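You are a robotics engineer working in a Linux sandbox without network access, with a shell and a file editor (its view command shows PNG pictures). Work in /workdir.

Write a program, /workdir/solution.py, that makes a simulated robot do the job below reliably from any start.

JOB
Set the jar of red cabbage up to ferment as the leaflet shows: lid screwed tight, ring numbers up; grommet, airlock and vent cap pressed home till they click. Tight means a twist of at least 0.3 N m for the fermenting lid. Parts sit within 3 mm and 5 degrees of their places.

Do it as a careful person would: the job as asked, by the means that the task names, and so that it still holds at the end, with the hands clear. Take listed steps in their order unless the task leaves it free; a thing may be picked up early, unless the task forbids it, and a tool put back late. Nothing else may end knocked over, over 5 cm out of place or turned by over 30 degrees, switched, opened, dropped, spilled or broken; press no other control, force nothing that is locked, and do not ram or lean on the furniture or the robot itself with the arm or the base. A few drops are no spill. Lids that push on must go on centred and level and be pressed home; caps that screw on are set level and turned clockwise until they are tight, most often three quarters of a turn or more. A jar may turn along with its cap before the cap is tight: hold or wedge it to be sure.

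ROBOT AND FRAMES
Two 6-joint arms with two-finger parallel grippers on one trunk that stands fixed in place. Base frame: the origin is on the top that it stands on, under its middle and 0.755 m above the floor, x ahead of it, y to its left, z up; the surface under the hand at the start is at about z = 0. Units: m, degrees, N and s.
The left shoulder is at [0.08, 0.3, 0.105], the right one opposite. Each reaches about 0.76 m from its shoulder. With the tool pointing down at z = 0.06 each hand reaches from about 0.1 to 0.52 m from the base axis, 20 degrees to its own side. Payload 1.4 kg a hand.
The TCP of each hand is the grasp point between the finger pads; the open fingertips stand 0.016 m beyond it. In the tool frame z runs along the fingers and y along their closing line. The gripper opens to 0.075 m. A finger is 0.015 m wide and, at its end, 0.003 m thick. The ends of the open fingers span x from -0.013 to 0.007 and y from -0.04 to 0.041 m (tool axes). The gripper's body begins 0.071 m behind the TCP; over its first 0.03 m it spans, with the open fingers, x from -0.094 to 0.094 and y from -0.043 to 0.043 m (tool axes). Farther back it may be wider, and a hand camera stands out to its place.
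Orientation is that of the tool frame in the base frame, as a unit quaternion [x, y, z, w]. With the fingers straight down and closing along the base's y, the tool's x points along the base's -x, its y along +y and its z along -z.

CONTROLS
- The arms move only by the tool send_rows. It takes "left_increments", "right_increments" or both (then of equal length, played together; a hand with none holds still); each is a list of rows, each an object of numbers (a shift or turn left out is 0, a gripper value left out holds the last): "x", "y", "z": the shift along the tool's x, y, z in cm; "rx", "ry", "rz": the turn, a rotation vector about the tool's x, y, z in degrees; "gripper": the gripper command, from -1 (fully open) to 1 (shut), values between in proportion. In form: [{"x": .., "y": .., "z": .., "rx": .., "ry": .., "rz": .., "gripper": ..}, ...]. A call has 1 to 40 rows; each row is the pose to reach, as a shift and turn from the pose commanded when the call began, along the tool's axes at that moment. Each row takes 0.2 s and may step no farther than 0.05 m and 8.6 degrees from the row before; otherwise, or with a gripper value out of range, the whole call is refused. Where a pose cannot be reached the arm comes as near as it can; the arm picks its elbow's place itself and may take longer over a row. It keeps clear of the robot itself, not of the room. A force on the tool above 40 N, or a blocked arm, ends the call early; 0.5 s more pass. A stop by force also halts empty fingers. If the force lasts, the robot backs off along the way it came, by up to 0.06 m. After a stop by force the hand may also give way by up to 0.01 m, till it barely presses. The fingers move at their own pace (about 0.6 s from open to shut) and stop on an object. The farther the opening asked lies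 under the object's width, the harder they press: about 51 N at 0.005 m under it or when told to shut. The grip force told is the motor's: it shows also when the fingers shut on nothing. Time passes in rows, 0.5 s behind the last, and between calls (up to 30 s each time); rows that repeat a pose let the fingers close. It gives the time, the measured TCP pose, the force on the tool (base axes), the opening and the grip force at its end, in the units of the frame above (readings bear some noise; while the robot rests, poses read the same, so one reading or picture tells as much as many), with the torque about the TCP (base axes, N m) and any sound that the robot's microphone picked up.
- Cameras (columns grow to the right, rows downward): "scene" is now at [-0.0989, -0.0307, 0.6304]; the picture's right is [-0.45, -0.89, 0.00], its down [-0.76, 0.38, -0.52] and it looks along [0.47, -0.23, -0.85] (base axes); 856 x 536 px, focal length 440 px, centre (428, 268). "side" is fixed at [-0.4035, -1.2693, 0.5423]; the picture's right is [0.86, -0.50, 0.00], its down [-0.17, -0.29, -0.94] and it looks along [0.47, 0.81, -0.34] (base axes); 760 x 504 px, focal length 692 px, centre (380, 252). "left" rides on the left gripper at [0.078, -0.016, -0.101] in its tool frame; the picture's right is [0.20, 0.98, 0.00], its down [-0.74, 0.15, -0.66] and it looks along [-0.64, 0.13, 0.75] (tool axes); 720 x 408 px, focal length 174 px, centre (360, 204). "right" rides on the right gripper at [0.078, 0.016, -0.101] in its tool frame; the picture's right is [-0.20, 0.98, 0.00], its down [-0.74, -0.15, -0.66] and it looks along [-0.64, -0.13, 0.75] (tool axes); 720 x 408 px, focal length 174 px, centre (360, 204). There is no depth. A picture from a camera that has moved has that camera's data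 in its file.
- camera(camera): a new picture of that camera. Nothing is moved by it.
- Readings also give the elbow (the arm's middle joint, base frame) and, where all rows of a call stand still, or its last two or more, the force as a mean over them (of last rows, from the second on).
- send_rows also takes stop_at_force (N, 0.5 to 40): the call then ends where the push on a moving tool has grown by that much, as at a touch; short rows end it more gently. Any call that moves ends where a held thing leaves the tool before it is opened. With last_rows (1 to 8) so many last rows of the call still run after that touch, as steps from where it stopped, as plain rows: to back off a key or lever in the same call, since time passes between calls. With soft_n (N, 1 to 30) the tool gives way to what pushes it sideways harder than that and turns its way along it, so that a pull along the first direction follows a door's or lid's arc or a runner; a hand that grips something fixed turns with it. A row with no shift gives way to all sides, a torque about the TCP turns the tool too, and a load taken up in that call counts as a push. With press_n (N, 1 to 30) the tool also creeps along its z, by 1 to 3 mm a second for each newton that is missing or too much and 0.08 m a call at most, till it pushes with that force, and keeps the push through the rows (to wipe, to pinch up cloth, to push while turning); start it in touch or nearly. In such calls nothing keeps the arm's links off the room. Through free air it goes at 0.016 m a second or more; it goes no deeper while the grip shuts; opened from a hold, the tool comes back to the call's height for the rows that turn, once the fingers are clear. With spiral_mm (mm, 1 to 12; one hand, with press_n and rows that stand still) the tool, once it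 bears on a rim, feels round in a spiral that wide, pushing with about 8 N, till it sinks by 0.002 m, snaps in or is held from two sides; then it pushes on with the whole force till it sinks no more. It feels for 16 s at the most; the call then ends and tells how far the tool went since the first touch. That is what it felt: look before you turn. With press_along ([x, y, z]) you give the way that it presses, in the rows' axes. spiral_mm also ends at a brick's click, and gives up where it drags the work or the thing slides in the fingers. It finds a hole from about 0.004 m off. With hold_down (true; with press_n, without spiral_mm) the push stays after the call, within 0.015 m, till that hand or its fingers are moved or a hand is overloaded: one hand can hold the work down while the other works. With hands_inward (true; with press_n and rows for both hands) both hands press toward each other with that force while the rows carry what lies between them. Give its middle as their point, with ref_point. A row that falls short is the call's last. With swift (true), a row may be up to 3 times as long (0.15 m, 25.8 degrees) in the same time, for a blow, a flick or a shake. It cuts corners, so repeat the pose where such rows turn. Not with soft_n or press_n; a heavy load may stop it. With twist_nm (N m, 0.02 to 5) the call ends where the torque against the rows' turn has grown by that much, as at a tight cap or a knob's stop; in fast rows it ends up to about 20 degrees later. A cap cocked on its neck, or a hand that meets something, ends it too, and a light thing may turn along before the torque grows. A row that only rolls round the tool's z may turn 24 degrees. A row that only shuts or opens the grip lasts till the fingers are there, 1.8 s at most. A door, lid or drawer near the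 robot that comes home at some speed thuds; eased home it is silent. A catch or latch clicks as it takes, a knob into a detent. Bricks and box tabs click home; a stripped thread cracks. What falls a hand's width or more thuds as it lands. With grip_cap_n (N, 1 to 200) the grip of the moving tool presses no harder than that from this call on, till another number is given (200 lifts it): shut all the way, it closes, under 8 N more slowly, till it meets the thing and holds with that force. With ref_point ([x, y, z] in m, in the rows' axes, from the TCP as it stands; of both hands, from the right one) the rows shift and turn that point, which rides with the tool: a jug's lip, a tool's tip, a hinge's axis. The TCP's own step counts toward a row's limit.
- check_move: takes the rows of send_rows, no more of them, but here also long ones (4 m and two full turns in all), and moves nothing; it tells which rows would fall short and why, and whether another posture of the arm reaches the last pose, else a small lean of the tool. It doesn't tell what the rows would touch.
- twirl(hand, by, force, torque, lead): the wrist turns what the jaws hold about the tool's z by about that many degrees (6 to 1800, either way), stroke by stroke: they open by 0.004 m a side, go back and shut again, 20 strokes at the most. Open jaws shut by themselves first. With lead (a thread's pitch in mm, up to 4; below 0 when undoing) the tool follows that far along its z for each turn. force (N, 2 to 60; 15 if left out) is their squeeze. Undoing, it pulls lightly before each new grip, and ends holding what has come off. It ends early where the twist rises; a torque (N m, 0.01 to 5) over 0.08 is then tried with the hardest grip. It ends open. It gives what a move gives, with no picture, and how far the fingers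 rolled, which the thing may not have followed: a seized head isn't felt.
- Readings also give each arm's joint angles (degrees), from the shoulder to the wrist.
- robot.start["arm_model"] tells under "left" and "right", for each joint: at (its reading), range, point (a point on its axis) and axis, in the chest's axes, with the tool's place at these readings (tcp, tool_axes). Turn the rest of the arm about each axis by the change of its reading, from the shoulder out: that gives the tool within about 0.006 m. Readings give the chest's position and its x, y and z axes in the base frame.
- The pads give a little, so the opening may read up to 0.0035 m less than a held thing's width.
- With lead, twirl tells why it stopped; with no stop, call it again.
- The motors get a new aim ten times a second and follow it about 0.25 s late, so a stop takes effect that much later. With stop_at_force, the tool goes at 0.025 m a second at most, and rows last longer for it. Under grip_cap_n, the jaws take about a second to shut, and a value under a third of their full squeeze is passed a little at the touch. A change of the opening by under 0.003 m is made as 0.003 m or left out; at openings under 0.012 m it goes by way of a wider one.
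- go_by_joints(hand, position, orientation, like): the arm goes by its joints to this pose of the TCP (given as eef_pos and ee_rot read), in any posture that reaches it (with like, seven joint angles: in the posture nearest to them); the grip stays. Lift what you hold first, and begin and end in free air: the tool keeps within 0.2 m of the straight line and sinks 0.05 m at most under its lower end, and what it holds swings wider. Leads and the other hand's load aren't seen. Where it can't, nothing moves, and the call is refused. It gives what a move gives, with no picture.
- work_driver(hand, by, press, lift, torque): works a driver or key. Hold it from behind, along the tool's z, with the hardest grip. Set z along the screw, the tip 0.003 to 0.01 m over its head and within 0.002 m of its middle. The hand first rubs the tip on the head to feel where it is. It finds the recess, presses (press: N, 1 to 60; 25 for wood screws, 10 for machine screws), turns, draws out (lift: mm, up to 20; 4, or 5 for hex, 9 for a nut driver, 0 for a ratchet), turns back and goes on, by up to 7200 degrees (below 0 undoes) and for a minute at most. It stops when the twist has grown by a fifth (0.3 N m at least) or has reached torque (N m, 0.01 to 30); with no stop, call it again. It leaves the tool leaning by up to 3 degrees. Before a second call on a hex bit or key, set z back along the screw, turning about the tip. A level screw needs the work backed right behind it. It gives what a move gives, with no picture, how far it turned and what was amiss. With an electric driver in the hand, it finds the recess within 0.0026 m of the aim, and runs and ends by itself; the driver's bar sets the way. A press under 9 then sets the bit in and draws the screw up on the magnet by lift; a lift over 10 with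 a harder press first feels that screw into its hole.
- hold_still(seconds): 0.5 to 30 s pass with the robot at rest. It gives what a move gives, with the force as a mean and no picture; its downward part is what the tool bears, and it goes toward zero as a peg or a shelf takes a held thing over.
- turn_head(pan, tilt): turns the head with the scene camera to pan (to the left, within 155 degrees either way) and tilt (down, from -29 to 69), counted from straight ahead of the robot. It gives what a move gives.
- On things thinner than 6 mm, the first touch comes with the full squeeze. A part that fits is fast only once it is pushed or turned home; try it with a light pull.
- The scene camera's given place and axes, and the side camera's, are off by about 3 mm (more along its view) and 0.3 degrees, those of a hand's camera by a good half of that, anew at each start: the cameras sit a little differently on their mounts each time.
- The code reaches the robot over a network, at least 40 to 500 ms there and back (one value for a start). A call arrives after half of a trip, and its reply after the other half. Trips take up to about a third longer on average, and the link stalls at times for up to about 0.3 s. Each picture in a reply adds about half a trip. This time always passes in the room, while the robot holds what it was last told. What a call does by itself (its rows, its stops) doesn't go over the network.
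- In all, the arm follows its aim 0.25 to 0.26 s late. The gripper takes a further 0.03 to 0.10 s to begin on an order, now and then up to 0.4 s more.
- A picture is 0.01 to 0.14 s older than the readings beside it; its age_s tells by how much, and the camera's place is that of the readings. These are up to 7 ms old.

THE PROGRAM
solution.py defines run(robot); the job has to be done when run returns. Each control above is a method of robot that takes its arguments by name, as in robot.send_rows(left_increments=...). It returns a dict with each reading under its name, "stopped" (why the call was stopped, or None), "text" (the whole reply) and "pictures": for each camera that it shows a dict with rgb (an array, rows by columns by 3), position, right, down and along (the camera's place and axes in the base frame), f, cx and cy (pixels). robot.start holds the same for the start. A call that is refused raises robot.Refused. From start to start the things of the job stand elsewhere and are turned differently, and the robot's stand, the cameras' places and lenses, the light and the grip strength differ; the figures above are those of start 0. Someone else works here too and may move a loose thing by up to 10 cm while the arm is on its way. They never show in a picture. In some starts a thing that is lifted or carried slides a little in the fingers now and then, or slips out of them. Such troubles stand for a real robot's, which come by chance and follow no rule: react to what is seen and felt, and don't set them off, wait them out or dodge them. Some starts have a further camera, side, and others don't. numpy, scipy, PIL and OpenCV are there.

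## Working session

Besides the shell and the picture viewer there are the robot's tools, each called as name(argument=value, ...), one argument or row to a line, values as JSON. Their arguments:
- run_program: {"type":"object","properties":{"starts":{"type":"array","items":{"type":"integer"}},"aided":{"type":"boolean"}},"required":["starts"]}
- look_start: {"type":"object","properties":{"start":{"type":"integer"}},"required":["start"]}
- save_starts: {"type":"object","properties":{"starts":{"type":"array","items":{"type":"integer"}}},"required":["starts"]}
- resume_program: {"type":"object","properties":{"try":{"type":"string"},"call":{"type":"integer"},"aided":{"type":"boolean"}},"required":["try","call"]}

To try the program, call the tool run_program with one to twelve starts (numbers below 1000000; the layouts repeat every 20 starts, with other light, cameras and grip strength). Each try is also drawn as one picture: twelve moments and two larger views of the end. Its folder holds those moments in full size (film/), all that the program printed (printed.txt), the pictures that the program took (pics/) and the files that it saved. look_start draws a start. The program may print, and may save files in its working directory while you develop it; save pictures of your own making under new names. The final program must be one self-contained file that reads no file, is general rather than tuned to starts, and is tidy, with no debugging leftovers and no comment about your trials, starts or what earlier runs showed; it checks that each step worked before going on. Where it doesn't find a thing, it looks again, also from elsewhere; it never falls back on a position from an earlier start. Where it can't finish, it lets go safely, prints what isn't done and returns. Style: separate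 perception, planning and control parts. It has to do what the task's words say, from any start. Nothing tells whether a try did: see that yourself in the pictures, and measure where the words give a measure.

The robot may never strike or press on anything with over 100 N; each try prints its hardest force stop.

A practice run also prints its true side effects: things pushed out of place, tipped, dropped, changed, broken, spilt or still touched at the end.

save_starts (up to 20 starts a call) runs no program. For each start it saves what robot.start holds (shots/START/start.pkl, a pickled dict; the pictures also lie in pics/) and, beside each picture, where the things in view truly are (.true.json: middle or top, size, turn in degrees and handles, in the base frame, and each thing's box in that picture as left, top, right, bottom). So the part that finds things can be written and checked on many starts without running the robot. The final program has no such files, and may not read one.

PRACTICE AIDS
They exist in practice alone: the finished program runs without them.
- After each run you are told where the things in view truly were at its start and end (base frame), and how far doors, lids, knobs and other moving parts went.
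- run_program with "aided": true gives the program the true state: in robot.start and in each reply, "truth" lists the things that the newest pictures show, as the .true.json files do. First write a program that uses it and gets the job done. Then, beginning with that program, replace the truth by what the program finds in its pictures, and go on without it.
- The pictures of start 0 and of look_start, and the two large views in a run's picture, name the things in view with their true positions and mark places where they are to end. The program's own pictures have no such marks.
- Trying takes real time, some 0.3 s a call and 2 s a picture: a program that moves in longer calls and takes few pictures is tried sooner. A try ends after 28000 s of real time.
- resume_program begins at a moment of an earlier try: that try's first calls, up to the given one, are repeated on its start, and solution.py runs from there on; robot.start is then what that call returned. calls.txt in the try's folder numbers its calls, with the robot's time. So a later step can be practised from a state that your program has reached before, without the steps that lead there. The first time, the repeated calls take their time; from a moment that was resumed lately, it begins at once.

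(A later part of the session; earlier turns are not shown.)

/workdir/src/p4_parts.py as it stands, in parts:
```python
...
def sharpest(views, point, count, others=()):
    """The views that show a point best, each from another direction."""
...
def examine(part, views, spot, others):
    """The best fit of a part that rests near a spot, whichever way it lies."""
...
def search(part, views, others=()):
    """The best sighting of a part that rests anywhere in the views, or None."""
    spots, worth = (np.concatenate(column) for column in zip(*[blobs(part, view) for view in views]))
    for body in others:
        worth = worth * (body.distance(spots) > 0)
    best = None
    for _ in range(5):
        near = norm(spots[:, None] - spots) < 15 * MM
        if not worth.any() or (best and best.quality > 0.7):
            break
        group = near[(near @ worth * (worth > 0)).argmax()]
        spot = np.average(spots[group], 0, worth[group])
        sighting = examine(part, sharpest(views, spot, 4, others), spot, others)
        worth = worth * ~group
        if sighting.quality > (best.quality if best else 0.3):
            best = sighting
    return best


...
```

```bash
cd /workdir; cat dev/hooks.py; cat dev/t40.py dev/mkset.py dev/t41.py; cat dev/sum.sh dev/sec.sh
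```

```text
# ---- dev hooks
import pickle as _pk, time as _time
np.set_printoptions(linewidth=200,precision=2,suppress=True)
_LOG=[]; _TRUTH={}; _txt=open('log.txt','w'); _G={'calls':0,'tag':'survey','rows':[],'n':0}
def say(*a): print(*a,file=_txt,flush=True)
_call=Rig.call
def _c(self,control,**k):
    _G['calls']+=1
    r=_call(self,control,**k)
    if 'clock' in r: _G['moved']=_G['calls']
    for t in r.get('truth',[]) or []: _TRUTH[t['name']]=dict(t,at=_G['calls'])
    if r.get('stopped'): say('STOPPED',r['stopped'])
    for key in r:
        if key not in self.robot.start and key not in('pictures',) and 'mean force' not in key and 'joints allow' not in key and key!='taken': say('  key',key,r[key])
    for w in ('click','thud','crack','sound'):
        if w in r.get('text',''): say('  SOUND',[l for l in r['text'].split('\n') if w in l]); break
    return r
Rig.call=_c
_look=Rig.look
_pf=open('log.pkl','wb')
def _l(self,camera,things=(),picture=None):
    p=picture or self.picture(camera)
    v=_look(self,camera,things,p)
    p=dict(p); p['rgb']=cv2.imencode('.png',p['rgb'],[cv2.IMWRITE_PNG_COMPRESSION,1])[1]
    v.n=len(_LOG); _LOG.append(1)
    _pk.dump(dict(tag=_G['tag'],cam=camera,pic=p,last={k:x for k,x in self.readings.items() if k not in('pictures','text','truth')},truth=dict(_TRUTH),T=v.T,cov=v.cov,fit=v.fit,base=self.sight.base,
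        gain=np.median(self.sight.gains[camera],0) if self.sight.gains[camera] else 1,states={k:m.state.copy() for k,m in self.sight.models.items()},blocks=[(b.corners,b.planes) for b in v.blocks]),_pf); _pf.flush()
    if v.fit<0.6: say('  pic',v.n,camera,'fit %.2f'%v.fit)
    return v
Rig.look=_l
def begin(room):
    _G['room']=room; st=room.rig.robot.start
    _pk.dump({k:v for k,v in st.items() if k!='pictures'},open('start.pkl','wb'))
    for t in st.get('truth',[]) or []: _TRUTH[t['name']]=dict(t,at=0)
def _key(r): return '%.1f_%.4f_%.4f'%(r['clock'],r['left_eef_pos'][0],r['right_eef_pos'][0])
def save_state():
    room=_G['room']; rig=room.rig; st=rig.robot.start
    d=dict(start={k:st[k] for k in('arm_model','chest position')},pictures={c:st['pictures'][c] for c in SIDES},base=rig.sight.base,gains=rig.sight.gains,
        models={k:{a:getattr(m,a) for a in('state','cov','seen_at') if hasattr(m,a)} for k,m in rig.sight.models.items()},
        hands={k:{a:getattr(h,a) for a in('aim','bias','way','load','lost')} for k,h in rig.hands.items()},calls=_G.get('moved',0),truth=_TRUTH,
        loose={p.name:(s.T,s.cov) for p,s in room.loose.items()},placed={p.name:(s.T,s.cov) for p,s in room.placed.items()})
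    _pk.dump(d,open('state_%s.pkl'%_key(rig.readings),'wb'))
_prepare=prepare
def prepare(robot):
    if robot.start['clock']<1: return _prepare(robot)
    import glob
    num=lambda k: np.array([float(x) for x in k.split('_')])*(.002,1,1)
    f=min(glob.glob('/workdir/runs/*/state_*.pkl'),key=lambda f: norm(num(f.split('state_')[1][:-4])-num(_key(robot.start))))
    say('resumed',_key(robot.start),f); d=_pk.load(open(f,'rb'))
    robot.start.update(d['start']); robot.start['pictures']=d['pictures']; rig=Rig(robot); S=rig.sight; S.base,S.gains=d['base'],d['gains']
    S.models={l.name:ArmModel(S.arms[l.name],S.base,l.told) for l in S.lenses.values()}; S.models['scene']=HeadModel(S.base)
    for k,x in d['models'].items(): S.models[k].__dict__.update(x)
    for k,x in d['hands'].items(): rig.hands[k].__dict__.update(x)
    room=Room(rig); P={p.name:p for p in(*PARTS,JAR)}; _G['calls']=d['calls']; _TRUTH.update(d['truth'])
    room.loose,room.placed=({P[n]:Sighting(P[n],*x) for n,x in d[k].items()} for k in('loose','placed'))
    begin(room); return room
def mark(step):
    _G['tag']=step.part.name; _G['rows']=[]; _G['n']=LEAFLET.index(step)+1; save_state()
    say('==',step.part.name,'t=%.0f'%_G['room'].rig.readings['clock'],'resume at',_G.get('moved',0),'cpu %.0f'%_time.process_time())
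def in_tool(tool,goal):
    d=difference(tool,goal); return np.r_[goal[:3,:3].T@d[:3]/MM,goal[:3,:3].T@d[3:]/DEG]
def tell(s):
    out='%s q%.2f (m%.2f s%.2f sh%.1f) at %s tilt %.1f'%(s.part.name.split()[-1],s.quality,s.match,s.sharp,s.shown,np.round(s.place/MM,1),angle_between(s.axis,UP)/DEG)
    t=_TRUTH.get({'jar':'jar of red cabbage'}.get(s.part.name,s.part.name)); b=_TRUTH.get('fermenting board')
    if t and b and s.part is not JAR: out+=' | true %s tilt %s%s'%(np.round((np.array(t['centre'])-np.r_[b['centre'][:2],0])/MM),t['tilt'],'' if t['at']>=_G['calls']-2 else ' (old)')
    return out
def _crop(v,ss,size=230):
    c=v.project(ss[0].place[None])[0]; r=max(ss[0].part.shape.reach*1.45,.028)*v.focal/v.depth(ss[0].place)*max(1,norm(ss[0].place-v.eye)/v.depth(ss[0].place))**.7
    sc=size/2/r; up=unit(v.project(ss[0].place[None]+UP*1e-3)[0]-c); R=np.array([[-up[1],up[0]],[-up[0],-up[1]]])*sc
    M=np.c_[R,size/2-R@c]
    im=cv2.warpAffine((np.clip(v.image/255,0,1)**.75*255).astype(np.uint8),M,(size,size),flags=cv2.INTER_CUBIC)
    for q,col in zip(ss,[(255,0,255)]+[(0,255,255)]*9):
        P=q.part.shape.outline(q.T,v.eye)[0]; ok=v.sees(P,[o.solid for o in ss if o is not q])
        for p in v.project(P[ok])@M[:,:2].T+M[:,2]: cv2.circle(im,(int(p[0]*16),int(p[1]*16)),11,col,-1,cv2.LINE_AA,4)
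    return im
_ff=open('fits.pkl','wb')
def note(label,ss,expected=None):
    vs={}
    for s in ss:
        for e in getattr(s,'edges',[]): vs.setdefault(e.view.n,e.view)
    say(' ',label,'c%d'%_G['calls'],'pics',list(vs),tell(ss[0]),*(['moved',in_tool(ss[0].seen@turn(Z,0),expected)[:5]] if expected is not None else []))
    if ss[1:]: say('      ',*['%s s%.2f sh%.1f'%(s.part.name.split()[-1],s.sharp,s.shown)+(str(np.round(s.place/MM,1)) if s.part is PLATE else '') for s in ss[1:]],'cam',np.round(difference(ss[0].seen,ss[0].T)[:3]/MM,1))
    _pk.dump(dict(label=label,tag=_G['tag'],parts=[(s.part.name,s.T,s.quality) for s in ss],views={n:v.T for n,v in vs.items()}),_ff); _ff.flush()
    for n,v in list(vs.items())[:1 if label=='look' else 2]:
        im=_crop(v,ss); cv2.putText(im,'%s %d'%(label,n),(3,14),0,.45,(255,255,0),1); _G['rows'].append(im)
    ims=_G['rows'][-30:]; ims=ims+[np.zeros_like(ims[0])]*(-len(ims)%6) if ims else []
    if ims: cv2.imwrite('ov%d.jpg'%_G['n'],np.vstack([np.hstack(ims[i:i+6]) for i in range(0,len(ims),6)])[...,::-1])
def truly(part):
    t=_TRUTH.get(part.name); b=_TRUTH.get('fermenting board')
    return 'true %s tilt %s%s'%(np.round((np.array(t['centre'])-np.r_[b['centre'][:2],0])/MM),t['tilt'],'' if t['at']>=_G['calls']-2 else ' (old)') if t and b else ''
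def finish():
    room=_G.get('room')
    if room:
        room.rig.picture('scene'); say('== end t=%.0f cpu %.0f calls %d'%(room.rig.readings['clock'],_time.process_time(),_G['calls']))
        for st in LEAFLET: say('  FINAL',st.part.name,truly(st.part))
_run=run
def run(robot):
    try: _run(robot)
    except Exception as e:
        import traceback; say(traceback.format_exc()); print('CRASH',repr(e)[:80])
"""part finder on logged views: t40.py survey|looks [run pattern] [part pattern]"""
from lib import *
from t24 import mk
from multiprocessing import Pool
cv2.setNumThreads(1)
def say(*a): pass
def truth_pose(e,p):
    t=e['truth'].get(p.name)
    if t is None: return None
    c=np.array(t['centre'])-np.r_[e['truth']['fermenting board']['centre'][:2],0]; tilt=t['tilt']*DEG
    if 1<tilt<2.5: return along_axis(c,np.r_[-np.sin(tilt)*np.array([np.cos(t['yaw']*DEG),np.sin(t['yaw']*DEG)]),np.cos(tilt)])
    be=np.abs(c[:2])-BOARD_HALF; return along_axis(c,UP*np.cos(tilt)+np.eye(3)[be.argmax()]*np.sign(c)*np.sin(tilt))
def getter(run):
    D=pickle.load(open(f'/workdir/dev/set/{run}.pkl','rb')); cache={}
    def get(n):
        if n not in cache:
            e=D['L'][n]; e=dict(e,pic=dict(e['pic'],rgb=cv2.imdecode(e['pic']['rgb'],1))); cache[n]=mk(e,e['T']); cache[n].n=n
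        return cache[n]
    return D,get
def err(s,T): return (np.nan,np.nan) if s is None or T is None else (norm(s.place-T[:3,3])/MM,abs(angle_between(s.axis,UP)-angle_between(T[:3,2],UP))/DEG)
def desc(s,T): return 'none' if s is None else 'q%.2f m%.2f s%.2f sh%.1f d=%s ang %.0f'%(s.quality,s.match,s.sharp,s.shown,np.round((s.place-T[:3,3])/MM,1),err(s,T)[1])
def job(run):
    D,get=getter(run); S=[n for n,e in D['L'].items() if e['tag']=='survey']; views=[get(n) for n in S]; found={}; out=[]
    for p in PARTS:
        t0=time.process_time(); T=truth_pose(D['L'][S[-1]],p)
        if PP not in p.name+'.':
            if T is not None: found[p]=Sighting(p,T,LOOSE_)
            continue
        s=search(p,views,[x.solid for x in found.values()]+SOCKETS+SCREENS); out.append(('survey',run,p.name,0,err(s,T),s and s.quality,desc(s,T),time.process_time()-t0))
        if s: found[p]=s
    if MODE=='looks':
      for p in [st.part for st in LEAFLET if st.part in found and PP in st.part.name+'.']:
        known=found.pop(p); mine=[]; others=[x.solid for x in found.values()]+SCREENS
        for k,n in enumerate([n for tag,n in D['looks'] if tag==p.name]):
            v=get(n); T=truth_pose(v.e,p)
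            if T[2,3]>.06 or v.e['truth'][p.name]['at']<max(t['at'] for t in v.e['truth'].values()): continue
            t0=time.process_time()
            s=look_over(known,v,mine[-2:] or sharpest(views,known.place,2,others),others)
            moved=norm(T[:3,3]-known.place)>.009
            ok=s is not None and s.quality>.4 and norm(s.place-known.place)<8*MM
            out.append(('look' if ok else 'moved' if moved else 'LOST',run,p.name,n,err(s,T),s and s.quality,desc(s,T),time.process_time()-t0))
            if ok: known=s; mine.append(v)
            else:
                mine=[]; views2=[v]+([get(n+1)] if n+1 in D['L'] and D['L'][n+1]['cam']=='scene' else [])
                s=search(p,views2,others+SOCKETS+SCREENS); out.append(('again',run,p.name,n,err(s,T),s and s.quality,desc(s,T),0))
                known=s if s and (err(s,T)[0]<6 or p in ROLLERS) else Sighting(p,T,LOOSE_); views=views2 if moved else views
    return out
LOOSE_=spread_of(2*MM,3*DEG)
MODE,RP,PP=(sys.argv[1:]+['','',''])[:3]
if __name__=='__main__':
    runs=[f.split('/')[-1][:-4] for f in sorted(glob.glob(f'/workdir/dev/set/*{RP}*.pkl'))]
    R=[r for o in Pool(2).map(job,runs,1) for r in o]
    for kind in('survey','look','again'):
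        for p in PARTS:
            X=[r for r in R if r[0]==kind and r[2]==p.name]
            if X: E=np.array([r[4] for r in X]); print('%-6s %-8s n%3d pos med %.1f p90 %.1f max %.1f | ang med %.1f p90 %.1f max %.0f | q med %.2f min %.2f | %.2fs'%(kind,p.name.split()[-1],len(X),*np.nanpercentile(E[:,0],[50,90,100]),*np.nanpercentile(E[:,1],[50,90,100]),np.median([r[5] or 0 for r in X]),min(r[5] or 0 for r in X),np.mean([r[7] for r in X])))
    for r in R:
        if r[0]=='LOST' or (r[0]!='moved' and not(r[4][0]<4.5 and r[4][1]<12)): print(r[0],r[1][4:],r[2].split()[-1],r[3],r[6])
"""compact data set of survey and pick views: dev/set/RUN.pkl"""
from lib import *
from t24 import fits
os.makedirs('/workdir/dev/set',exist_ok=True)
for pat in sys.argv[1:]:
  for d in sorted(glob.glob(f'/workdir/runs/{pat}*')):
    run=d.split('/')[-1]; f=open(d+'/log.pkl','rb'); L=[]
    while True:
        try: L.append(pickle.load(f))
        except Exception: break
    F=fits(run); looks=[(f['tag'],list(f['views'])[0]) for f in F if f['label']=='look' and f['views']]
    work={n for f in F if f['label']!='look' for n in f['views']}
    pickle.dump(dict(L={n:e for n,e in enumerate(L) if n not in work},looks=looks),open(f'/workdir/dev/set/{run}.pkl','wb')); print(run,len(L),len(looks))
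import sys; A=sys.argv[1:]; sys.argv=sys.argv[:1]
from t40 import *
def crop(v,ss,size=300,cols=((0,255,255),(255,0,255),(255,255,0))):
    c=v.project(ss[0].place[None])[0]; r=max(ss[0].part.shape.reach*1.6,.028)*v.focal/v.depth(ss[0].place)*max(1,norm(ss[0].place-v.eye)/v.depth(ss[0].place))**.7
    sc=size/2/r; up=unit(v.project(ss[0].place[None]+UP*1e-3)[0]-c); R=np.array([[-up[1],up[0]],[-up[0],-up[1]]])*sc; M=np.c_[R,size/2-R@c]
    im=cv2.warpAffine((np.clip(v.image/255,0,1)**.75*255).astype(np.uint8),M,(size,size),flags=cv2.INTER_CUBIC)
    for q,col in zip(ss,cols):
        P=q.part.shape.outline(q.T,v.eye)[0]
        for p in v.project(P[v.sees(P)])@M[:,:2].T+M[:,2]: cv2.circle(im,(int(p[0]*16),int(p[1]*16)),13,col,-1,cv2.LINE_AA,4)
    return im
def sheet(ims,n=5,f='/workdir/v/a.png'):
    ims=ims+[np.zeros_like(ims[0])]*(-len(ims)%n); cv2.imwrite(f,np.vstack([np.hstack(ims[i:i+n]) for i in range(0,len(ims),n)])[...,::-1])
if __name__=='__main__':
  ims=[]
  for a in A:
    r,p,ns=a.split(':'); run=glob.glob(f'/workdir/dev/set/*start{r}.pkl')[0].split('/')[-1][:-4]; D,get=getter(run); p=[x for x in PARTS if x.name.endswith(p)][0]
    for n in map(int,ns.split(',')):
        v=get(n); T=truth_pose(v.e,p); print(r,n,v.name,'fit %.2f'%v.fit,'sd',np.sqrt(np.diag(v.cov))[:3]/MM,v.e['truth'][p.name]['size'],T[:3,3]/MM,'dist %.0f'%(norm(T[:3,3]-v.eye)/MM),'at',v.project(T[None,:3,3])[0].round())
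        ims.append(crop(v,[Sighting(p,T,0)]))
  sheet(ims)
#!/bin/bash
# sum.sh NNN : troubles and final offsets of a batch
for d in /workdir/runs/$1_*; do echo "--- $(basename $d) $(grep '^== end' $d/log.txt)"; grep -E "^==|TROUBLE|LOST|Trace|Error|thud|crack|sunk|setting" $d/log.txt | grep -v SOUND | awk '/^==/{t=$0;next}{if(t){split(t,a," t=");print " ["a[1]" t="a[2]"]";t=""} print}' | sed 's/; the commanded pose is now the measured one//' | cut -c1-${2:-150}
grep FINAL $d/log.txt | sed -E 's/.*true \[ *(-?[0-9]+)\. +(-?[0-9]+)\. +(-?[0-9]+)\.\] tilt ([0-9]+).*/\1,\2,\3t\4/' | xargs echo "  final"; done
#!/bin/bash
# sec.sh run pattern : prints one step's section of the log
awk -v p="$2" '/^== /{on=($0 ~ p)} on' /workdir/runs/$1/log.txt | cut -c1-${3:-170}
```

```bash
cd /workdir && python3 - <<'E'
import re
s=open('src/p4_parts.py').read()
s=s.replace('''        sighting = examine(part, sharpest(views, spot, 4, others), spot, others)
        worth = worth * ~group
        if sighting.quality > (best.quality if best else 0.3):
            best = sighting
''','''        worth, chosen = worth * ~group, sharpest(views, spot, 4, others)
        sighting = chosen and examine(part, chosen, spot, others)
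        if sighting and sighting.quality > (best.quality if best else 0.3):
            best = sighting
''')
open('src/p4_parts.py','w').write(s)
E
cat dev/lib.py dev/t24.py dev/t30.py dev/t31.py; export OMP_NUM_THREADS=1 OPENBLAS_NUM_THREADS=1; time python3 dev/t40.py looks
```

```text
import glob,pickle,json,sys,time,os
exec(''.join(open(f).read() for f in sorted(glob.glob('/workdir/src/p*.py'))))
sys.path.insert(0,'/workdir/dev')
from mont import mont
np.set_printoptions(linewidth=200,precision=3,suppress=True)
def rd(l,h): return pose(l[h+'_eef_pos'],Rotation.from_quat(l[h+'_ee_rot']).as_matrix())
def start(s): return pickle.load(open(f'/workdir/shots/{s%20}/start.pkl','rb'))
def truth0(s): return {t['name']:t for c in('side','left','right','scene') for t in json.load(open(f'/workdir/shots/{s%20}/pics/000_{c}.true.json'))['things']}
def draw(v,curves=(),scale=1,crop=None,blocks=False,gamma=1):
    im=cv2.resize((np.clip(v.image/255,0,1)**gamma*255).astype(np.uint8),None,fx=scale,fy=scale,interpolation=cv2.INTER_CUBIC)
    if blocks:
        for b in v.blocks:
            if v.depth(b.corners).min()>0.005:
                cv2.polylines(im,[cv2.convexHull(np.clip((v.project(b.corners)+.5)*scale,-1e4,1e4).astype(np.int32))],True,(0,255,255),1)
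    for P,col in curves:
        P=np.asarray(P)
        if len(P)==0: continue
        uv=v.project(P[v.depth(P)>0.01]) if P.shape[1]==3 else P
        for p in (uv+0.5)*scale-0.5:
            if np.abs(p).max()<1e4: cv2.circle(im,(int(round(p[0]*16)),int(round(p[1]*16))),10,col,-1,cv2.LINE_AA,4)
    if crop is not None:
        c=(np.array(crop)*scale).astype(int); im=cv2.copyMakeBorder(im,600,600,600,600,cv2.BORDER_CONSTANT)[c[1]+600:c[3]+600,c[0]+600:c[2]+600]
    return im
def filepic(path):
    from PIL import Image
    d=json.load(open(path[:-4]+'.json')); d['rgb']=np.array(Image.open(path).convert('RGB')); return d
def load(run):
    f=open(f'/workdir/runs/{run}/log.pkl','rb'); L=[]
    while True:
        try: e=pickle.load(f)
        except Exception: break
        e['pic']['rgb']=cv2.imdecode(e['pic']['rgb'],1); L.append(e)
    return L
def replay(run,upto=None):
    """views of a logged run, localised anew"""
    st=pickle.load(open(f'/workdir/runs/{run}/start.pkl','rb')); L=load(run)[:upto]
    arms={h:Arm(st['arm_model'][h],np.array([0,0,.105])) for h in SIDES}
    S=Sight(arms,{c:filepic(f'/workdir/runs/{run}/pics/000_{c}.png') for c in SIDES}); S.anchor(filepic(f'/workdir/runs/{run}/pics/000_scene.png')); V=[]
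    for e in L:
        J={h:arms[h].joints_for(rd(e['last'],h)) for h in SIDES}
        v=S.view(e['cam'],e['pic'],J,{h:e['last'][h+'_grip_width'] for h in SIDES}); v.e=e; v.tag=e['tag']; v.run=run; V.append(v)
        v.tools={h:S.models[h].tool(J[h]) for h in SIDES}; del e['pic']
    return S,V
def tw(v,name):
    t=v.e['truth']; return np.array(t[name]['centre'])-np.r_[t['fermenting board']['centre'][:2],0]
RUNS=['014_start25','014_start32','014_start36','014_start29','014_start31','014_start22','009_start0']
from lib import *
def fits(run):
    f=open(f'/workdir/runs/{run}/fits.pkl','rb'); F=[]
    while True:
        try: F.append(pickle.load(f))
        except Exception: return F
def mk(e,T):
    v=View(e['cam'],e['pic']); v.T=T; v.image=v.image*e['gain']; v.blocks=[Block(*b) for b in e['blocks']]; v.e=e; v.cov=e['cov']; v.fit=e['fit']; return v
def sunk_float(views,T):
    steps=np.transpose(grid(*[np.arange(-4,4.1,0.4)*MM]*2,np.arange(-3,3.1,0.75)*MM))
    score,count=0,1e-9
    for view in views:
        points,runs,outs,outer=FLOAT.shape.outline(T,view.eye)
        used=outer&view.sees(points)&(points[:,Z]>T[2,3]-6*MM)
        at,normal=view.across(points[used],runs[used],outs[used])
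        smooth=cv2.GaussianBlur(view.image,(0,0),0.7)+6
        yellow=np.log(smooth[...,:2].mean(-1)/smooth[...,2])
        band=1.0*MM*view.focal/view.depth(T[:3,3])
        moved=view.project(points[used]+steps[:,None])
        fall=view.sample(yellow,moved-band*normal)-view.sample(yellow,moved+band*normal)
        score,count=score+np.clip(fall,-0.1,0.15).sum(1),count+used.sum()
    return steps[score.argmax()],score.max()/count
if __name__=='__main__':
  ims=[]
  for run in sys.argv[1:]:
    L=load(run); F=[f for f in fits(run) if f['tag']=='airlock float' and f['label']=='inspect']
    for f in F:
        V=[mk(L[n],T) for n,T in f['views'].items()]
        s,q=sunk_float(V,home(FLOAT)); print(run,s/MM,'%.3f'%q,tw(V[0],'airlock float')/MM,V[0].e['truth']['airlock float']['tilt'])
        for v in V:
            c=v.project(home(FLOAT)[None,:3,3])[0]; r=.028*v.focal/v.depth(home(FLOAT)[:3,3]); P=FLOAT.shape.outline(pose(s)@home(FLOAT),v.eye)
            ims.append(cv2.resize(draw(v,[(P[0][P[3]],(255,0,255))],scale=4,crop=(c[0]-r,c[1]-r,c[0]+r,c[1]+r)),(260,260)))
    f=[f for f in fits(run) if f['tag']=='airlock float' and f['label']=='measure'][0]
    V=[mk(L[n],T) for n,T in f['views'].items()]; s,q=sunk_float(V,home(FLOAT)); print('   empty',s/MM,'%.3f'%q)
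  ims+=[np.zeros_like(ims[0])]*(-len(ims)%6)
  cv2.imwrite('/workdir/v/a.png',np.vstack([np.hstack(ims[i:i+6]) for i in range(0,len(ims),6)])[...,::-1])
from lib import *
def say(*a): pass
def state(run,name):
    P={p.name:p for p in(*PARTS,JAR)}
    for f in sorted(glob.glob(f'/workdir/runs/{run}/state_*.pkl'),key=lambda f:float(f.split('state_')[1].split('_')[0])):
        d=pickle.load(open(f,'rb'))
        if len(d['placed'])-1==[s.part.name for s in LEAFLET].index(name): break
    arms={h:Arm(d['start']['arm_model'][h],np.array([0,0,.105])) for h in SIDES}
    models={h:ArmModel(arms[h],d['base'],View(h,d['pictures'][h]).told) for h in SIDES}
    for h in SIDES: models[h].__dict__.update(d['models'][h])
    loose,placed=({P[n]:x[0] for n,x in d[k].items()} for k in('loose','placed'))
    return models,d['base'],loose,placed,STEP_OF[P[name]]
def obstacles_of(base,loose,placed,but):
    return [BOARD,HOLDER,CABBAGE,JAR_WALL,*SOCKETS,*BACKDROP,HEAD_POST.moved(base)]+[Solid(p.shape,x) for p,x in (*loose.items(),*placed.items()) if p not in(JAR,but)]
def lean(g): return np.arctan2(-g.hold[0,2],-g.hold[2,2])/DEG
if __name__=='__main__':
  for run,name in (('026_start64','airlock'),('026_start74','day counter ring'),('026_start76','airlock float'),('026_start70','vent cap'),('026_start75','vent cap')):
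    models,base,loose,placed,step=state(run,name); T=loose[step.part]; obs=obstacles_of(base,loose,placed,step.part)
    print(run,name,T[:3,3]/MM,T[:3,2],'feet',[apply(base,[models[h].arm.foot])[0]/MM for h in SIDES])
    t0=time.time(); g=plan_transfer(models,step,rested(Sighting(step.part,T,0)).T,placed[step.base],obs); print('  transfer',g and (g.side,lean(g),g.cost),time.time()-t0)
    gs=grasps_of(models,working_holds(step),Solid(step.part.shape,T),obs); print('  working',[(g.side[0],round(lean(g)),round(g.cost,1)) for g in gs])
    t0=time.time(); gs=grasps_of(models,carrying_holds(step),Solid(step.part.shape,T),obs); print('  carrying',[(g.side[0],round(lean(g)),round(g.width*1e3),round(g.cost,1)) for g in gs],time.time()-t0)
    for g in gs[:4]:
        t0=time.time(); w=plan_setting_down(models,step,g,placed[step.base],obs); print('     down',w and ((w.tool@w.hold)[:3,3]/MM,w.cost),time.time()-t0)
from t30 import *
def why(models,step,T,obs,holds,names):
    solid=Solid(step.part.shape,T)
    for side in SIDES:
        model=models[side]; O=obs+beside(models,side)+[solid]; N=names+['other%d'%i for i in range(len(beside(models,side)))]+['part','self','table']
        rows=[]
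        for hold,width,_ in holds:
            tools=solid.T@turn(Z,TURNS)@inverse(hold); tools=tools[tools[:,Z,Z]<-.3]
            for tool in tools:
                q=model.joints_for(np.stack([backed(tool,d) for d in(0,20*MM,HOVER)])); m=model.arm.margin(q).min()
                if m<-.5: continue
                g=Body(model,min(.075,width+9*MM)).gaps(q,O).min(0)
                rows.append((min(m/DEG-2.5,g.min()/MM-.5),np.arctan2(-hold[0,2],-hold[2,2])/DEG,width/MM,tool[2,2],tool[2,1],m/DEG,int(np.minimum(q-model.arm.low,model.arm.high-q).min(0).argmin()),[(N[i],round(g[i]/MM,1)) for i in np.argsort(g)[:3]]))
        rows.sort(key=lambda r:-r[0])
        print(side)
        for r in rows[:6]: print('   slack %.1f lean %.0f w%.0f zz %.2f zy %.2f margin %.1f J%d'%r[:-1],r[-1])
def names_of(loose,placed,but): return ['board','holder','cabbage','wall','sock','sock','back','back','post']+[p.name for p in(*loose,*placed) if p not in(JAR,but)]
if __name__=='__main__':
  models,base,loose,placed,step=state('026_start76','airlock float'); T=loose[step.part]
  why(models,step,T,obstacles_of(base,loose,placed,step.part),carrying_holds(step),names_of(loose,placed,step.part))
  print(models['left'].arm.low/DEG,models['left'].arm.high/DEG)
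  models,base,loose,placed,step=state('026_start64','airlock')
  F=[l for l in open('/workdir/runs/026_start64/log.txt') if l.startswith('spot airlock airlock')]; print(F[-1])
  from t24 import fits
  L=load('026_start64'); t=L[-1]['truth']['airlock']; print(t)
  a=np.array([np.cos(t['yaw']*DEG),np.sin(t['yaw']*DEG),0]); T=along_axis(np.array([97,-1,28])*MM,-a)
  why(models,step,T,obstacles_of(base,loose,placed,step.part),carrying_holds(step),names_of(loose,placed,step.part))
survey plate    n 18 pos med 0.7 p90 1.5 max 3.7 | ang med 0.5 p90 1.0 max 3 | q med 0.93 min 0.81 | 0.99s
survey ring     n 18 pos med 0.6 p90 1.3 max 2.8 | ang med 0.3 p90 0.6 max 1 | q med 0.85 min 0.73 | 1.43s
survey cap      n 18 pos med 0.9 p90 1.7 max 2.3 | ang med 0.9 p90 1.9 max 2 | q med 0.86 min 0.64 | 1.29s
survey float    n 18 pos med 0.7 p90 1.2 max 1.4 | ang med 0.9 p90 2.9 max 5 | q med 0.88 min 0.00 | 1.00s
survey weight   n 18 pos med 1.0 p90 2.1 max 6.3 | ang med 1.0 p90 1.8 max 15 | q med 0.75 min 0.50 | 3.59s
survey lid      n 18 pos med 0.8 p90 1.0 max 1.2 | ang med 0.5 p90 0.7 max 1 | q med 0.90 min 0.84 | 1.83s
survey airlock  n 18 pos med 1.5 p90 2.4 max 22.9 | ang med 0.3 p90 2.3 max 32 | q med 0.76 min 0.38 | 1.94s
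survey grommet  n 18 pos med 0.8 p90 1.2 max 1.4 | ang med 0.4 p90 0.6 max 1 | q med 0.79 min 0.65 | 2.20s
look   plate    n 54 pos med 1.5 p90 3.5 max 7.0 | ang med 0.3 p90 0.6 max 1 | q med 0.81 min 0.68 | 0.13s
look   ring     n 59 pos med 1.1 p90 2.3 max 286.8 | ang med 0.5 p90 0.8 max 1 | q med 0.80 min 0.64 | 0.13s
look   cap      n 68 pos med 1.2 p90 2.3 max 5.7 | ang med 0.9 p90 1.6 max 2 | q med 0.77 min 0.46 | 0.10s
look   float    n 43 pos med 1.4 p90 6.4 max 11.7 | ang med 1.0 p90 2.7 max 3 | q med 0.81 min 0.66 | 0.09s
look   weight   n 56 pos med 0.9 p90 2.1 max 6.2 | ang med 0.7 p90 1.3 max 13 | q med 0.77 min 0.57 | 0.14s
look   lid      n 54 pos med 0.9 p90 1.8 max 3.2 | ang med 0.4 p90 0.6 max 1 | q med 0.82 min 0.60 | 0.16s
look   airlock  n 49 pos med 1.6 p90 5.0 max 153.8 | ang med 0.5 p90 1.3 max 2 | q med 0.72 min 0.45 | 0.10s
look   grommet  n 54 pos med 1.1 p90 1.6 max 2.5 | ang med 0.4 p90 0.9 max 1 | q med 0.77 min 0.57 | 0.12s
again  plate    n  1 pos med 1.0 p90 1.0 max 1.0 | ang med 0.3 p90 0.3 max 0 | q med 0.85 min 0.85 | 0.00s
again  ring     n  3 pos med 1.1 p90 1.3 max 1.4 | ang med 0.3 p90 0.6 max 1 | q med 0.72 min 0.66 | 0.00s
again  cap      n  2 pos med 1.7 p90 2.3 max 2.4 | ang med 0.5 p90 0.6 max 1 | q med 0.33 min 0.31 | 0.00s
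again  weight   n  1 pos med 0.8 p90 0.8 max 0.8 | ang med 1.1 p90 1.1 max 1 | q med 0.83 min 0.83 | 0.00s
again  lid      n  1 pos med nan p90 nan max nan | ang med nan p90 nan max nan | q med 0.00 min 0.00 | 0.00s
again  airlock  n  3 pos med 2.5 p90 15.5 max 18.7 | ang med 0.1 p90 0.4 max 1 | q med 0.63 min 0.44 | 0.00s
look start41 float 123 q0.76 m0.87 s0.88 sh0.7 d=[ 5.  -6.6 -2.3] ang 2
look start41 float 124 q0.81 m0.80 s0.82 sh2.2 d=[ 5.5 -9.9 -3. ] ang 2
look start45 ring 84 q0.68 m0.67 s0.69 sh1.9 d=[ 131.5 -218.6   -0.4] ang 0
look start45 ring 85 q0.64 m0.63 s0.71 sh0.9 d=[ 131.5 -218.6   -0.2] ang 0
look start45 airlock 118 q0.63 m0.58 s0.66 sh3.0 d=[-4.6 -1.4  3.5] ang 1
look start45 float 131 q0.75 m0.77 s0.90 sh0.8 d=[ 4.7 -0.4 -1.6] ang 1
survey start51 float 0 none
survey start52 weight 0 q0.51 m0.63 s0.43 sh3.5 d=[ 6.1  0.8 -1.1] ang 15
look start52 plate 12 q0.81 m0.82 s0.80 sh1.0 d=[ 1.1  6.8 -1.5] ang 0
look start52 plate 13 q0.80 m0.78 s0.81 sh2.0 d=[ 0.8  5.2 -0. ] ang 0
look start52 weight 31 q0.64 m0.77 s0.55 sh2.9 d=[ 4.6 -0.7 -0.7] ang 13
look start52 weight 32 q0.64 m0.74 s0.58 sh2.0 d=[ 5.6 -1.8 -1.8] ang 9
look start60 airlock 91 q0.64 m0.56 s0.70 sh2.8 d=[ 1.4  4.5 -0.8] ang 1
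look start60 airlock 92 q0.77 m0.64 s0.85 sh2.0 d=[ 1.8  6.3 -0.7] ang 0
look start60 airlock 93 q0.75 m0.60 s0.84 sh3.0 d=[ 2.   6.9 -0.4] ang 0
look start63 cap 123 q0.65 m0.61 s0.93 sh0.6 d=[ 4.7 -0.6 -3.3] ang 1
survey start64 airlock 0 q0.38 m0.25 s0.46 sh3.5 d=[  9.1 -19.4  -8.1] ang 32
again start64 airlock 97 q0.44 m0.33 s0.51 sh1.3 d=[-13.6 -12.9  -0.9] ang 0
look start64 airlock 162 q0.47 m0.39 s0.52 sh2.1 d=[-14.6  -9.8  -1. ] ang 0
again start67 lid 50 none
look start67 float 125 q0.77 m0.89 s0.89 sh0.7 d=[ 5.9  0.7 -2.9] ang 3
look start67 float 126 q0.82 m0.82 s0.81 sh2.2 d=[ 6.8  0.8 -2.7] ang 1
LOST start67 cap 140 q0.53 m0.54 s0.73 sh0.6 d=[-1.8  6.  -3.5] ang 2
look start67 cap 151 q0.63 m0.60 s0.90 sh0.6 d=[-1.6  3.9 -3.4] ang 2
LOST start67 cap 152 q0.33 m0.10 s0.53 sh0.8 d=[-2.4  2.5 -2.3] ang 1
look start70 airlock 100 q0.60 m0.59 s0.60 sh2.4 d=[ -45.1 -147.    -0.7] ang 1
look start73 float 103 q0.79 m0.84 s0.95 sh0.7 d=[ 5.1 -0.9 -2.6] ang 2
look start73 float 107 q0.77 m0.86 s0.89 sh0.7 d=[ 8.6 -1.7 -2.6] ang 0
look start75 ring 69 q0.70 m0.68 s0.70 sh2.0 d=[ 143.8 -248.1   -0.2] ang 0
look start75 ring 70 q0.66 m0.67 s0.66 sh1.0 d=[ 144.  -247.8   -0.2] ang 0
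look start77 airlock 91 q0.56 m0.48 s0.62 sh3.0 d=[-3.7  0.6  3. ] ang 1
numpy/lib/_nanfunctions_impl.py:1406: RuntimeWarning: All-NaN slice encountered
  return _nanquantile_unchecked(

real	2m55.103s
user	5m26.260s
sys	0m3.088s
```

```bash
cd /workdir && cat dev/mock.py dev/mock_more.py; cat dev/t18.py
```

```text
"""dry run of the job's logic: python3 dev/mock.py layout fault_rate seed [v]"""
import sys,glob,pickle,json,time
exec(''.join(open(f).read() for f in sorted(glob.glob('/workdir/src/p*.py'))))
np.set_printoptions(linewidth=200,precision=1,suppress=True)
L,RATE,SEED=int(sys.argv[1]),float(sys.argv[2]),int(sys.argv[3]); V=len(sys.argv)>4; rng=np.random.default_rng(SEED)
def say(*a):
    if V or str(a[0]).startswith(('TROUBLE','FAULT','==','  setting','  LOST')): print(*a,flush=True)
note=begin=lambda *a:None
tell=lambda s:np.round(s.place/MM); truly=lambda p:str(np.round(W[p][:3,3]/MM)); in_tool=lambda a,b:''
def mark(step): say('==',step.part.name,'calls',R.n); R.step=step
def finish(): print('END calls',R.n,np.array([norm((W[p]-home(p))[:3,3])/MM for p in STEP_OF]),'turn %.0f'%(R.turn/DEG),'snapped',len(R.snapped),'min gap %.0f'%(R.gap/MM))
st=pickle.load(open(f'/workdir/shots/{L}/start.pkl','rb'))
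t={t['name']:t for c in('side','left','right','scene') for f in glob.glob(f'/workdir/shots/{L}/pics/000_{c}.true.json') for t in json.load(open(f))['things']}
b=np.array(t['fermenting board']['centre'])*(1,1,0)
def true_pose(t):
    c=np.array(t['centre'])-b; tilt=t['tilt']*DEG
    if tilt>1: return along_axis(c,np.r_[-np.sin(tilt)*np.array([np.cos(t['yaw']*DEG),np.sin(t['yaw']*DEG)]),np.cos(tilt)])
    be=np.abs(c[:2])-BOARD_HALF; return along_axis(c,UP*np.cos(tilt)+np.eye(3)[be.argmax()]*np.sign(c)*np.sin(tilt))
W={p:true_pose(t[p.name]) for p in PARTS}
FRICTION=FRICTION*1e-3; _ST=STIFFNESS
def fault(k): return rng.uniform()<RATE*k
def scatter(p):
    for _ in range(99):
        spot=np.r_[rng.uniform(-100,100),rng.uniform(-290,290),0]*MM
        if norm(spot)>.12 and all(norm((W[o][:3,3]-spot)[:2])>.07 for o in W if o is not p): break
    g=ways_to_rest(p,spot); W[p]=g[rng.integers(len(g))].T
class Robot:
    class Refused(Exception): pass
    def __init__(s):
        s.start=st; s.r={k:v for k,v in st.items() if k!='pictures'}; s.n=0; s.held={}; s.turn=0; s.snapped=set(); s.gap=1; s.step=None
        s.cmd={h:pose(st[h+'_eef_pos'],Rotation.from_quat(st[h+'_ee_rot']).as_matrix()) for h in SIDES}
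    def put(s,h,T):
        s.r=dict(s.r,**{h+'_eef_pos':T[:3,3].copy(),h+'_ee_rot':Rotation.from_matrix(T[:3,:3]).as_quat()},stopped=None,heard=None); s.n+=1
    def camera(s,camera): s.n+=1; return {'pictures':{camera:st['pictures'][camera]}}
    def turn_head(s,**k): return s.r
    def go_by_joints(s,hand,position,orientation):
        s.cmd[hand]=pose(position,Rotation.from_quat(orientation).as_matrix()); s.put(hand,s.cmd[hand]); return s.r
    def send_rows(s,grip_cap_n=None,**k):
        (key,rows),=k.items(); h=key.split('_')[0]; hand=RIG.hands[h]; last=np.eye(4); assert 0<len(rows)<=40
        for r in rows:
            T=pose(np.array([r['x'],r['y'],r['z']])/100,spin(np.array([r['rx'],r['ry'],r['rz']])*DEG)); d=difference(T,last); last=T
            assert np.isfinite(T).all()
            if norm(d[:3])>.05 or norm(d[3:])>8.6*DEG: print('REFUSED',norm(d[:3]),norm(d[3:])/DEG); raise s.Refused('step')
        before=hand.tool; T=s.cmd[h]=s.cmd[h]@last; s.put(h,T); RIG.readings=s.r; g=rows[-1].get('gripper'); p=s.step and s.step.part
        if h in s.held:
            if g is None and fault(.01) and not s.step.engaged(home(s.step.base),W[p]): say('FAULT slide'); s.held[h]=s.held[h]@turn(Y,rng.normal()*10*DEG)@pose((0,0,-2*MM))
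            W[p]=hand.tool@s.held[h]; o=s.step.offset(home(s.step.base),W[p])
            if norm(o[:2])<.012:
                floor=s.step.seat+(np.clip(1-s.turn/(520*DEG),0,1)*6*MM if p is LID else 0) if not fault(.1) or s.step.engaged(home(s.step.base),before@s.held[h]) else s.step.entry
                if o[2]<floor: s.put(h,pose(UP*(floor-o[2]))@T); RIG.readings=s.r; W[p]=hand.tool@s.held[h]
                if p is LID and o[2]<-.004: s.turn-=difference(hand.tool,before)[5]; s.r[h+'_moment']=np.array([0,0,.13+max(0,s.turn-520*DEG)*2.5]); s.r[h+'_wrist_force']=np.zeros(3)
            elif g is None and fault(.03): say('FAULT slip'); del s.held[h]; scatter(p); s.r.update({'stopped':'left the tool',h+'_grip_width':0.0})
        if g is not None:
            w=(1-g)/2*.075
            if g<1 and s.held.pop(h,None) is not None and W[p][2,3]<.06: W[p]=rested(Sighting(p,W[p],LOOSE)).T
            if g<1 and p is FLOAT and s.step.engaged(home(AIRLOCK),W[p]): W[p]=home(p)
            if g==1 and h in s.held: w=s.r[h+'_grip_width']
            elif g==1 and p and norm(W[p][:3,3]-hand.tool[:3,3])<.06 and not fault(.05):
                w=round((s.r[h+'_grip_width']-WIDTH[0])*0+WIDTH[0],4); s.held[h]=inverse(hand.tool)@W[p]
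            s.r[h+'_grip_width']=w
        elif fault(.003): say('FAULT stop'); s.r['stopped']='force'; s.cmd[h]=hand.arm.forward(hand.q)
        if hand.load.any() and getattr(s,'force',0)>18 and p not in s.snapped and not fault(.2): s.snapped.add(p); s.r['heard']='snap'
        if ROOM: s.gap=min(s.gap,hand.body.gaps(hand.q,[o for o in ROOM.obstacles(hand,p,s.step and s.step.base) if o is not BOARD and o is not JAR_WALL and o is not CABBAGE])[0,:-1].min())
        return s.r
R=Robot(); ROOM=None; WIDTH=[0]
_take=Room.take
def take(self,hand,part,hold,width): WIDTH[0]=width; return _take(self,hand,part,hold,width)
Room.take=take
_push=Work.push
def push(self,f): R.force=f; _push(self,f); R.force=0
Work.push=push
_follow=Hand.follow
def follow(self,*a,**k):
    global STIFFNESS
    STIFFNESS=_ST*1e6
    try: _follow(self,*a,**k)
    finally: STIFFNESS=_ST
Hand.follow=follow
_press=Hand.press
def press(self,q,point,force): self.follow(q[None],self.model.torques(q,point,force))
Hand.press=press
def anchor(self,picture):
    self.base=pose(-b); self.models={h:ArmModel(self.arms[h],self.base,self.lenses[h].told) for h in SIDES}; self.models['scene']=HeadModel(self.base); return True
Sight.anchor=anchor
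_ri=Room.__init__
def ri(self,rig):
    global RIG,ROOM; _ri(self,rig); RIG,ROOM=rig,self
Room.__init__=ri
def view(self,name,picture,joints,openings,things=()):
    v=View(name,picture); v.T,v.cov=self.models[name].predict(v.told if name=='scene' else joints[name]); v.fit=1; return v
Sight.view=view
def seen(p,q=.8,noise=.4):
    s=Sighting(p,nudged(W[p],rng.normal(size=6)*np.repeat([noise*MM,noise*DEG],3)),LOOSE); s.match=s.sharp=q; s.shown=2; return s
def search(part,views,*a,**k): return None if fault(.2) else seen(part)
def look_over(known,view,earlier,others):
    if fault(.1) and W[known.part][2,3]<.06: say('FAULT moved'); scatter(known.part)
    return seen(known.part,.8 if norm(W[known.part][:3,3]-known.place)<.01 else .1)
sunk_float=lambda views: W[FLOAT] if norm((W[FLOAT]-home(FLOAT))[:3,3])<.004 else None
def gauge(guess,marks,views,others): return [seen(guess.part,.8 if norm(W[guess.part][:3,3]-guess.place)<.015 and not fault(.03) else .1)]+[seen(PLATE) if m.part is PLATE else m for m in marks]
exec(open('/workdir/dev/mock_more.py').read())
t0=time.time(); run(R); print('%.0f s'%(time.time()-t0))
from lib import *
def say(*a): pass
def true_pose(t,b):
    c=np.array(t['centre'])-b; tilt=t['tilt']*DEG
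    if tilt>1: return along_axis(c,np.r_[np.sin(tilt)*np.array([np.cos(t['yaw']*DEG),np.sin(t['yaw']*DEG)])*SIGN,np.cos(tilt)])
    be=np.abs(c[:2])-BOARD_HALF; return along_axis(c,UP*np.cos(tilt)+np.eye(3)[be.argmax()]*np.sign(c)*np.sin(tilt))
SIGN=-1
def world(s):
    st=start(s); t=truth0(s); b=np.array(t['fermenting board']['centre'])*(1,1,0); base=pose(-b)
    models={h:ArmModel(Arm(st['arm_model'][h],np.array([0,0,.105])),base,View(h,st['pictures'][h]).told) for h in SIDES}
    return st,base,models,{p:true_pose(t[p.name],b) for p in PARTS if p.name in t}
def show(g,step): return '%s%4d c%.1f o%d'%(g.side[0],round(np.arctan2(-g.hold[0,2],-g.hold[2,2])/DEG),g.cost,(g.opening-g.width)*1e3+.5)+('' if g.width==step.width else ' w%d'%(g.width*1e3))
if __name__=='__main__':
  for s in map(int,sys.argv[1:]):
    st,base,models,loose=world(s); stack={JAR:home(JAR)}; line=f'{s:2d}'; t0=time.time()
    for step in LEAFLET:
        T=loose.pop(step.part,None)
        obs=[BOARD,HOLDER,CABBAGE,JAR_WALL,*SOCKETS,*BACKDROP,HEAD_POST.moved(base)]+[Solid(p.shape,x) for p,x in (*loose.items(),*stack.items())]
        g=None if T is None else plan_transfer(models,step,T,stack[step.base],obs)
        line+=' %s:'%step.part.name.split()[-1][:2]
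        if g: line+=show(g,step)
        else:
            t1=time.time(); g=plan_shifting(models,step,T,stack[step.base],obs)
            line+='[SHIFT %s'%(show(g,step) if g else 'NONE')
            if g: w=plan_setting_down(models,step,g,stack[step.base],obs); R=w.tool@w.hold; line+=' to %s %s c%.1f'%(np.round(R[:3,3]/MM),np.round(R[:3,2],1),w.cost)
            line+=' %.0fs]'%(time.time()-t1)
        stack[step.part]=home(step.part)
        if step.part in(GROMMET,CAP):
            g=plan_pressing(models,step,home(step.part),obs[:7+1]+[Solid(p.shape,x) for p,x in stack.items() if p not in (step.part,step.base)]); line+='(P '+(show(g,step)[:11]+' F%.0f'%strength(models[g.side],g.tool,apply(g.hold,[(0,0,step.part.shape.height/2)])[0]) if g else 'NONE')+')'
    print(line,'%.0fs'%(time.time()-t0),flush=True)
```

```bash
cd /workdir && export OMP_NUM_THREADS=1 OPENBLAS_NUM_THREADS=1; python3 dev/t41.py 41:float:123,124 73:float:103,107 67:float:125,126 67:cap:140,151,152 63:cap:123
```

```text
41 123 left fit 0.88 sd [0.599 1.214 1.119] [0.02, 0.02, 0.028] [ -99. -218.   26.] dist 139 at [363. 154.]
41 124 left fit 0.94 sd [0.551 1.24  1.108] [0.02, 0.02, 0.028] [ -99. -218.   26.] dist 133 at [362. 165.]
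73 103 right fit 0.72 sd [0.996 0.846 0.785] [0.02, 0.02, 0.028] [  21. -249.   26.] dist 144 at [356. 153.]
73 107 right fit 0.68 sd [1.044 0.831 0.706] [0.02, 0.02, 0.028] [  21. -249.   26.] dist 134 at [356. 173.]
67 125 right fit 0.93 sd [0.957 0.957 0.815] [0.02, 0.02, 0.028] [  12. -196.   26.] dist 145 at [356. 154.]
67 126 right fit 0.81 sd [1.024 1.007 0.76 ] [0.02, 0.02, 0.028] [  12. -196.   26.] dist 134 at [359. 174.]
67 140 right fit 0.88 sd [0.525 1.412 0.646] [0.04, 0.04, 0.011] [ 95. -34.  18.] dist 142 at [355. 160.]
67 151 right fit 0.89 sd [0.494 1.344 0.622] [0.04, 0.04, 0.011] [ 95. -34.  18.] dist 142 at [352. 159.]
67 152 right fit 0.92 sd [0.443 1.403 0.577] [0.04, 0.04, 0.011] [ 95. -34.  18.] dist 135 at [359. 181.]
63 123 right fit 0.66 sd [1.087 0.874 0.737] [0.04, 0.04, 0.011] [  46. -250.   18.] dist 132 at [361. 181.]
```

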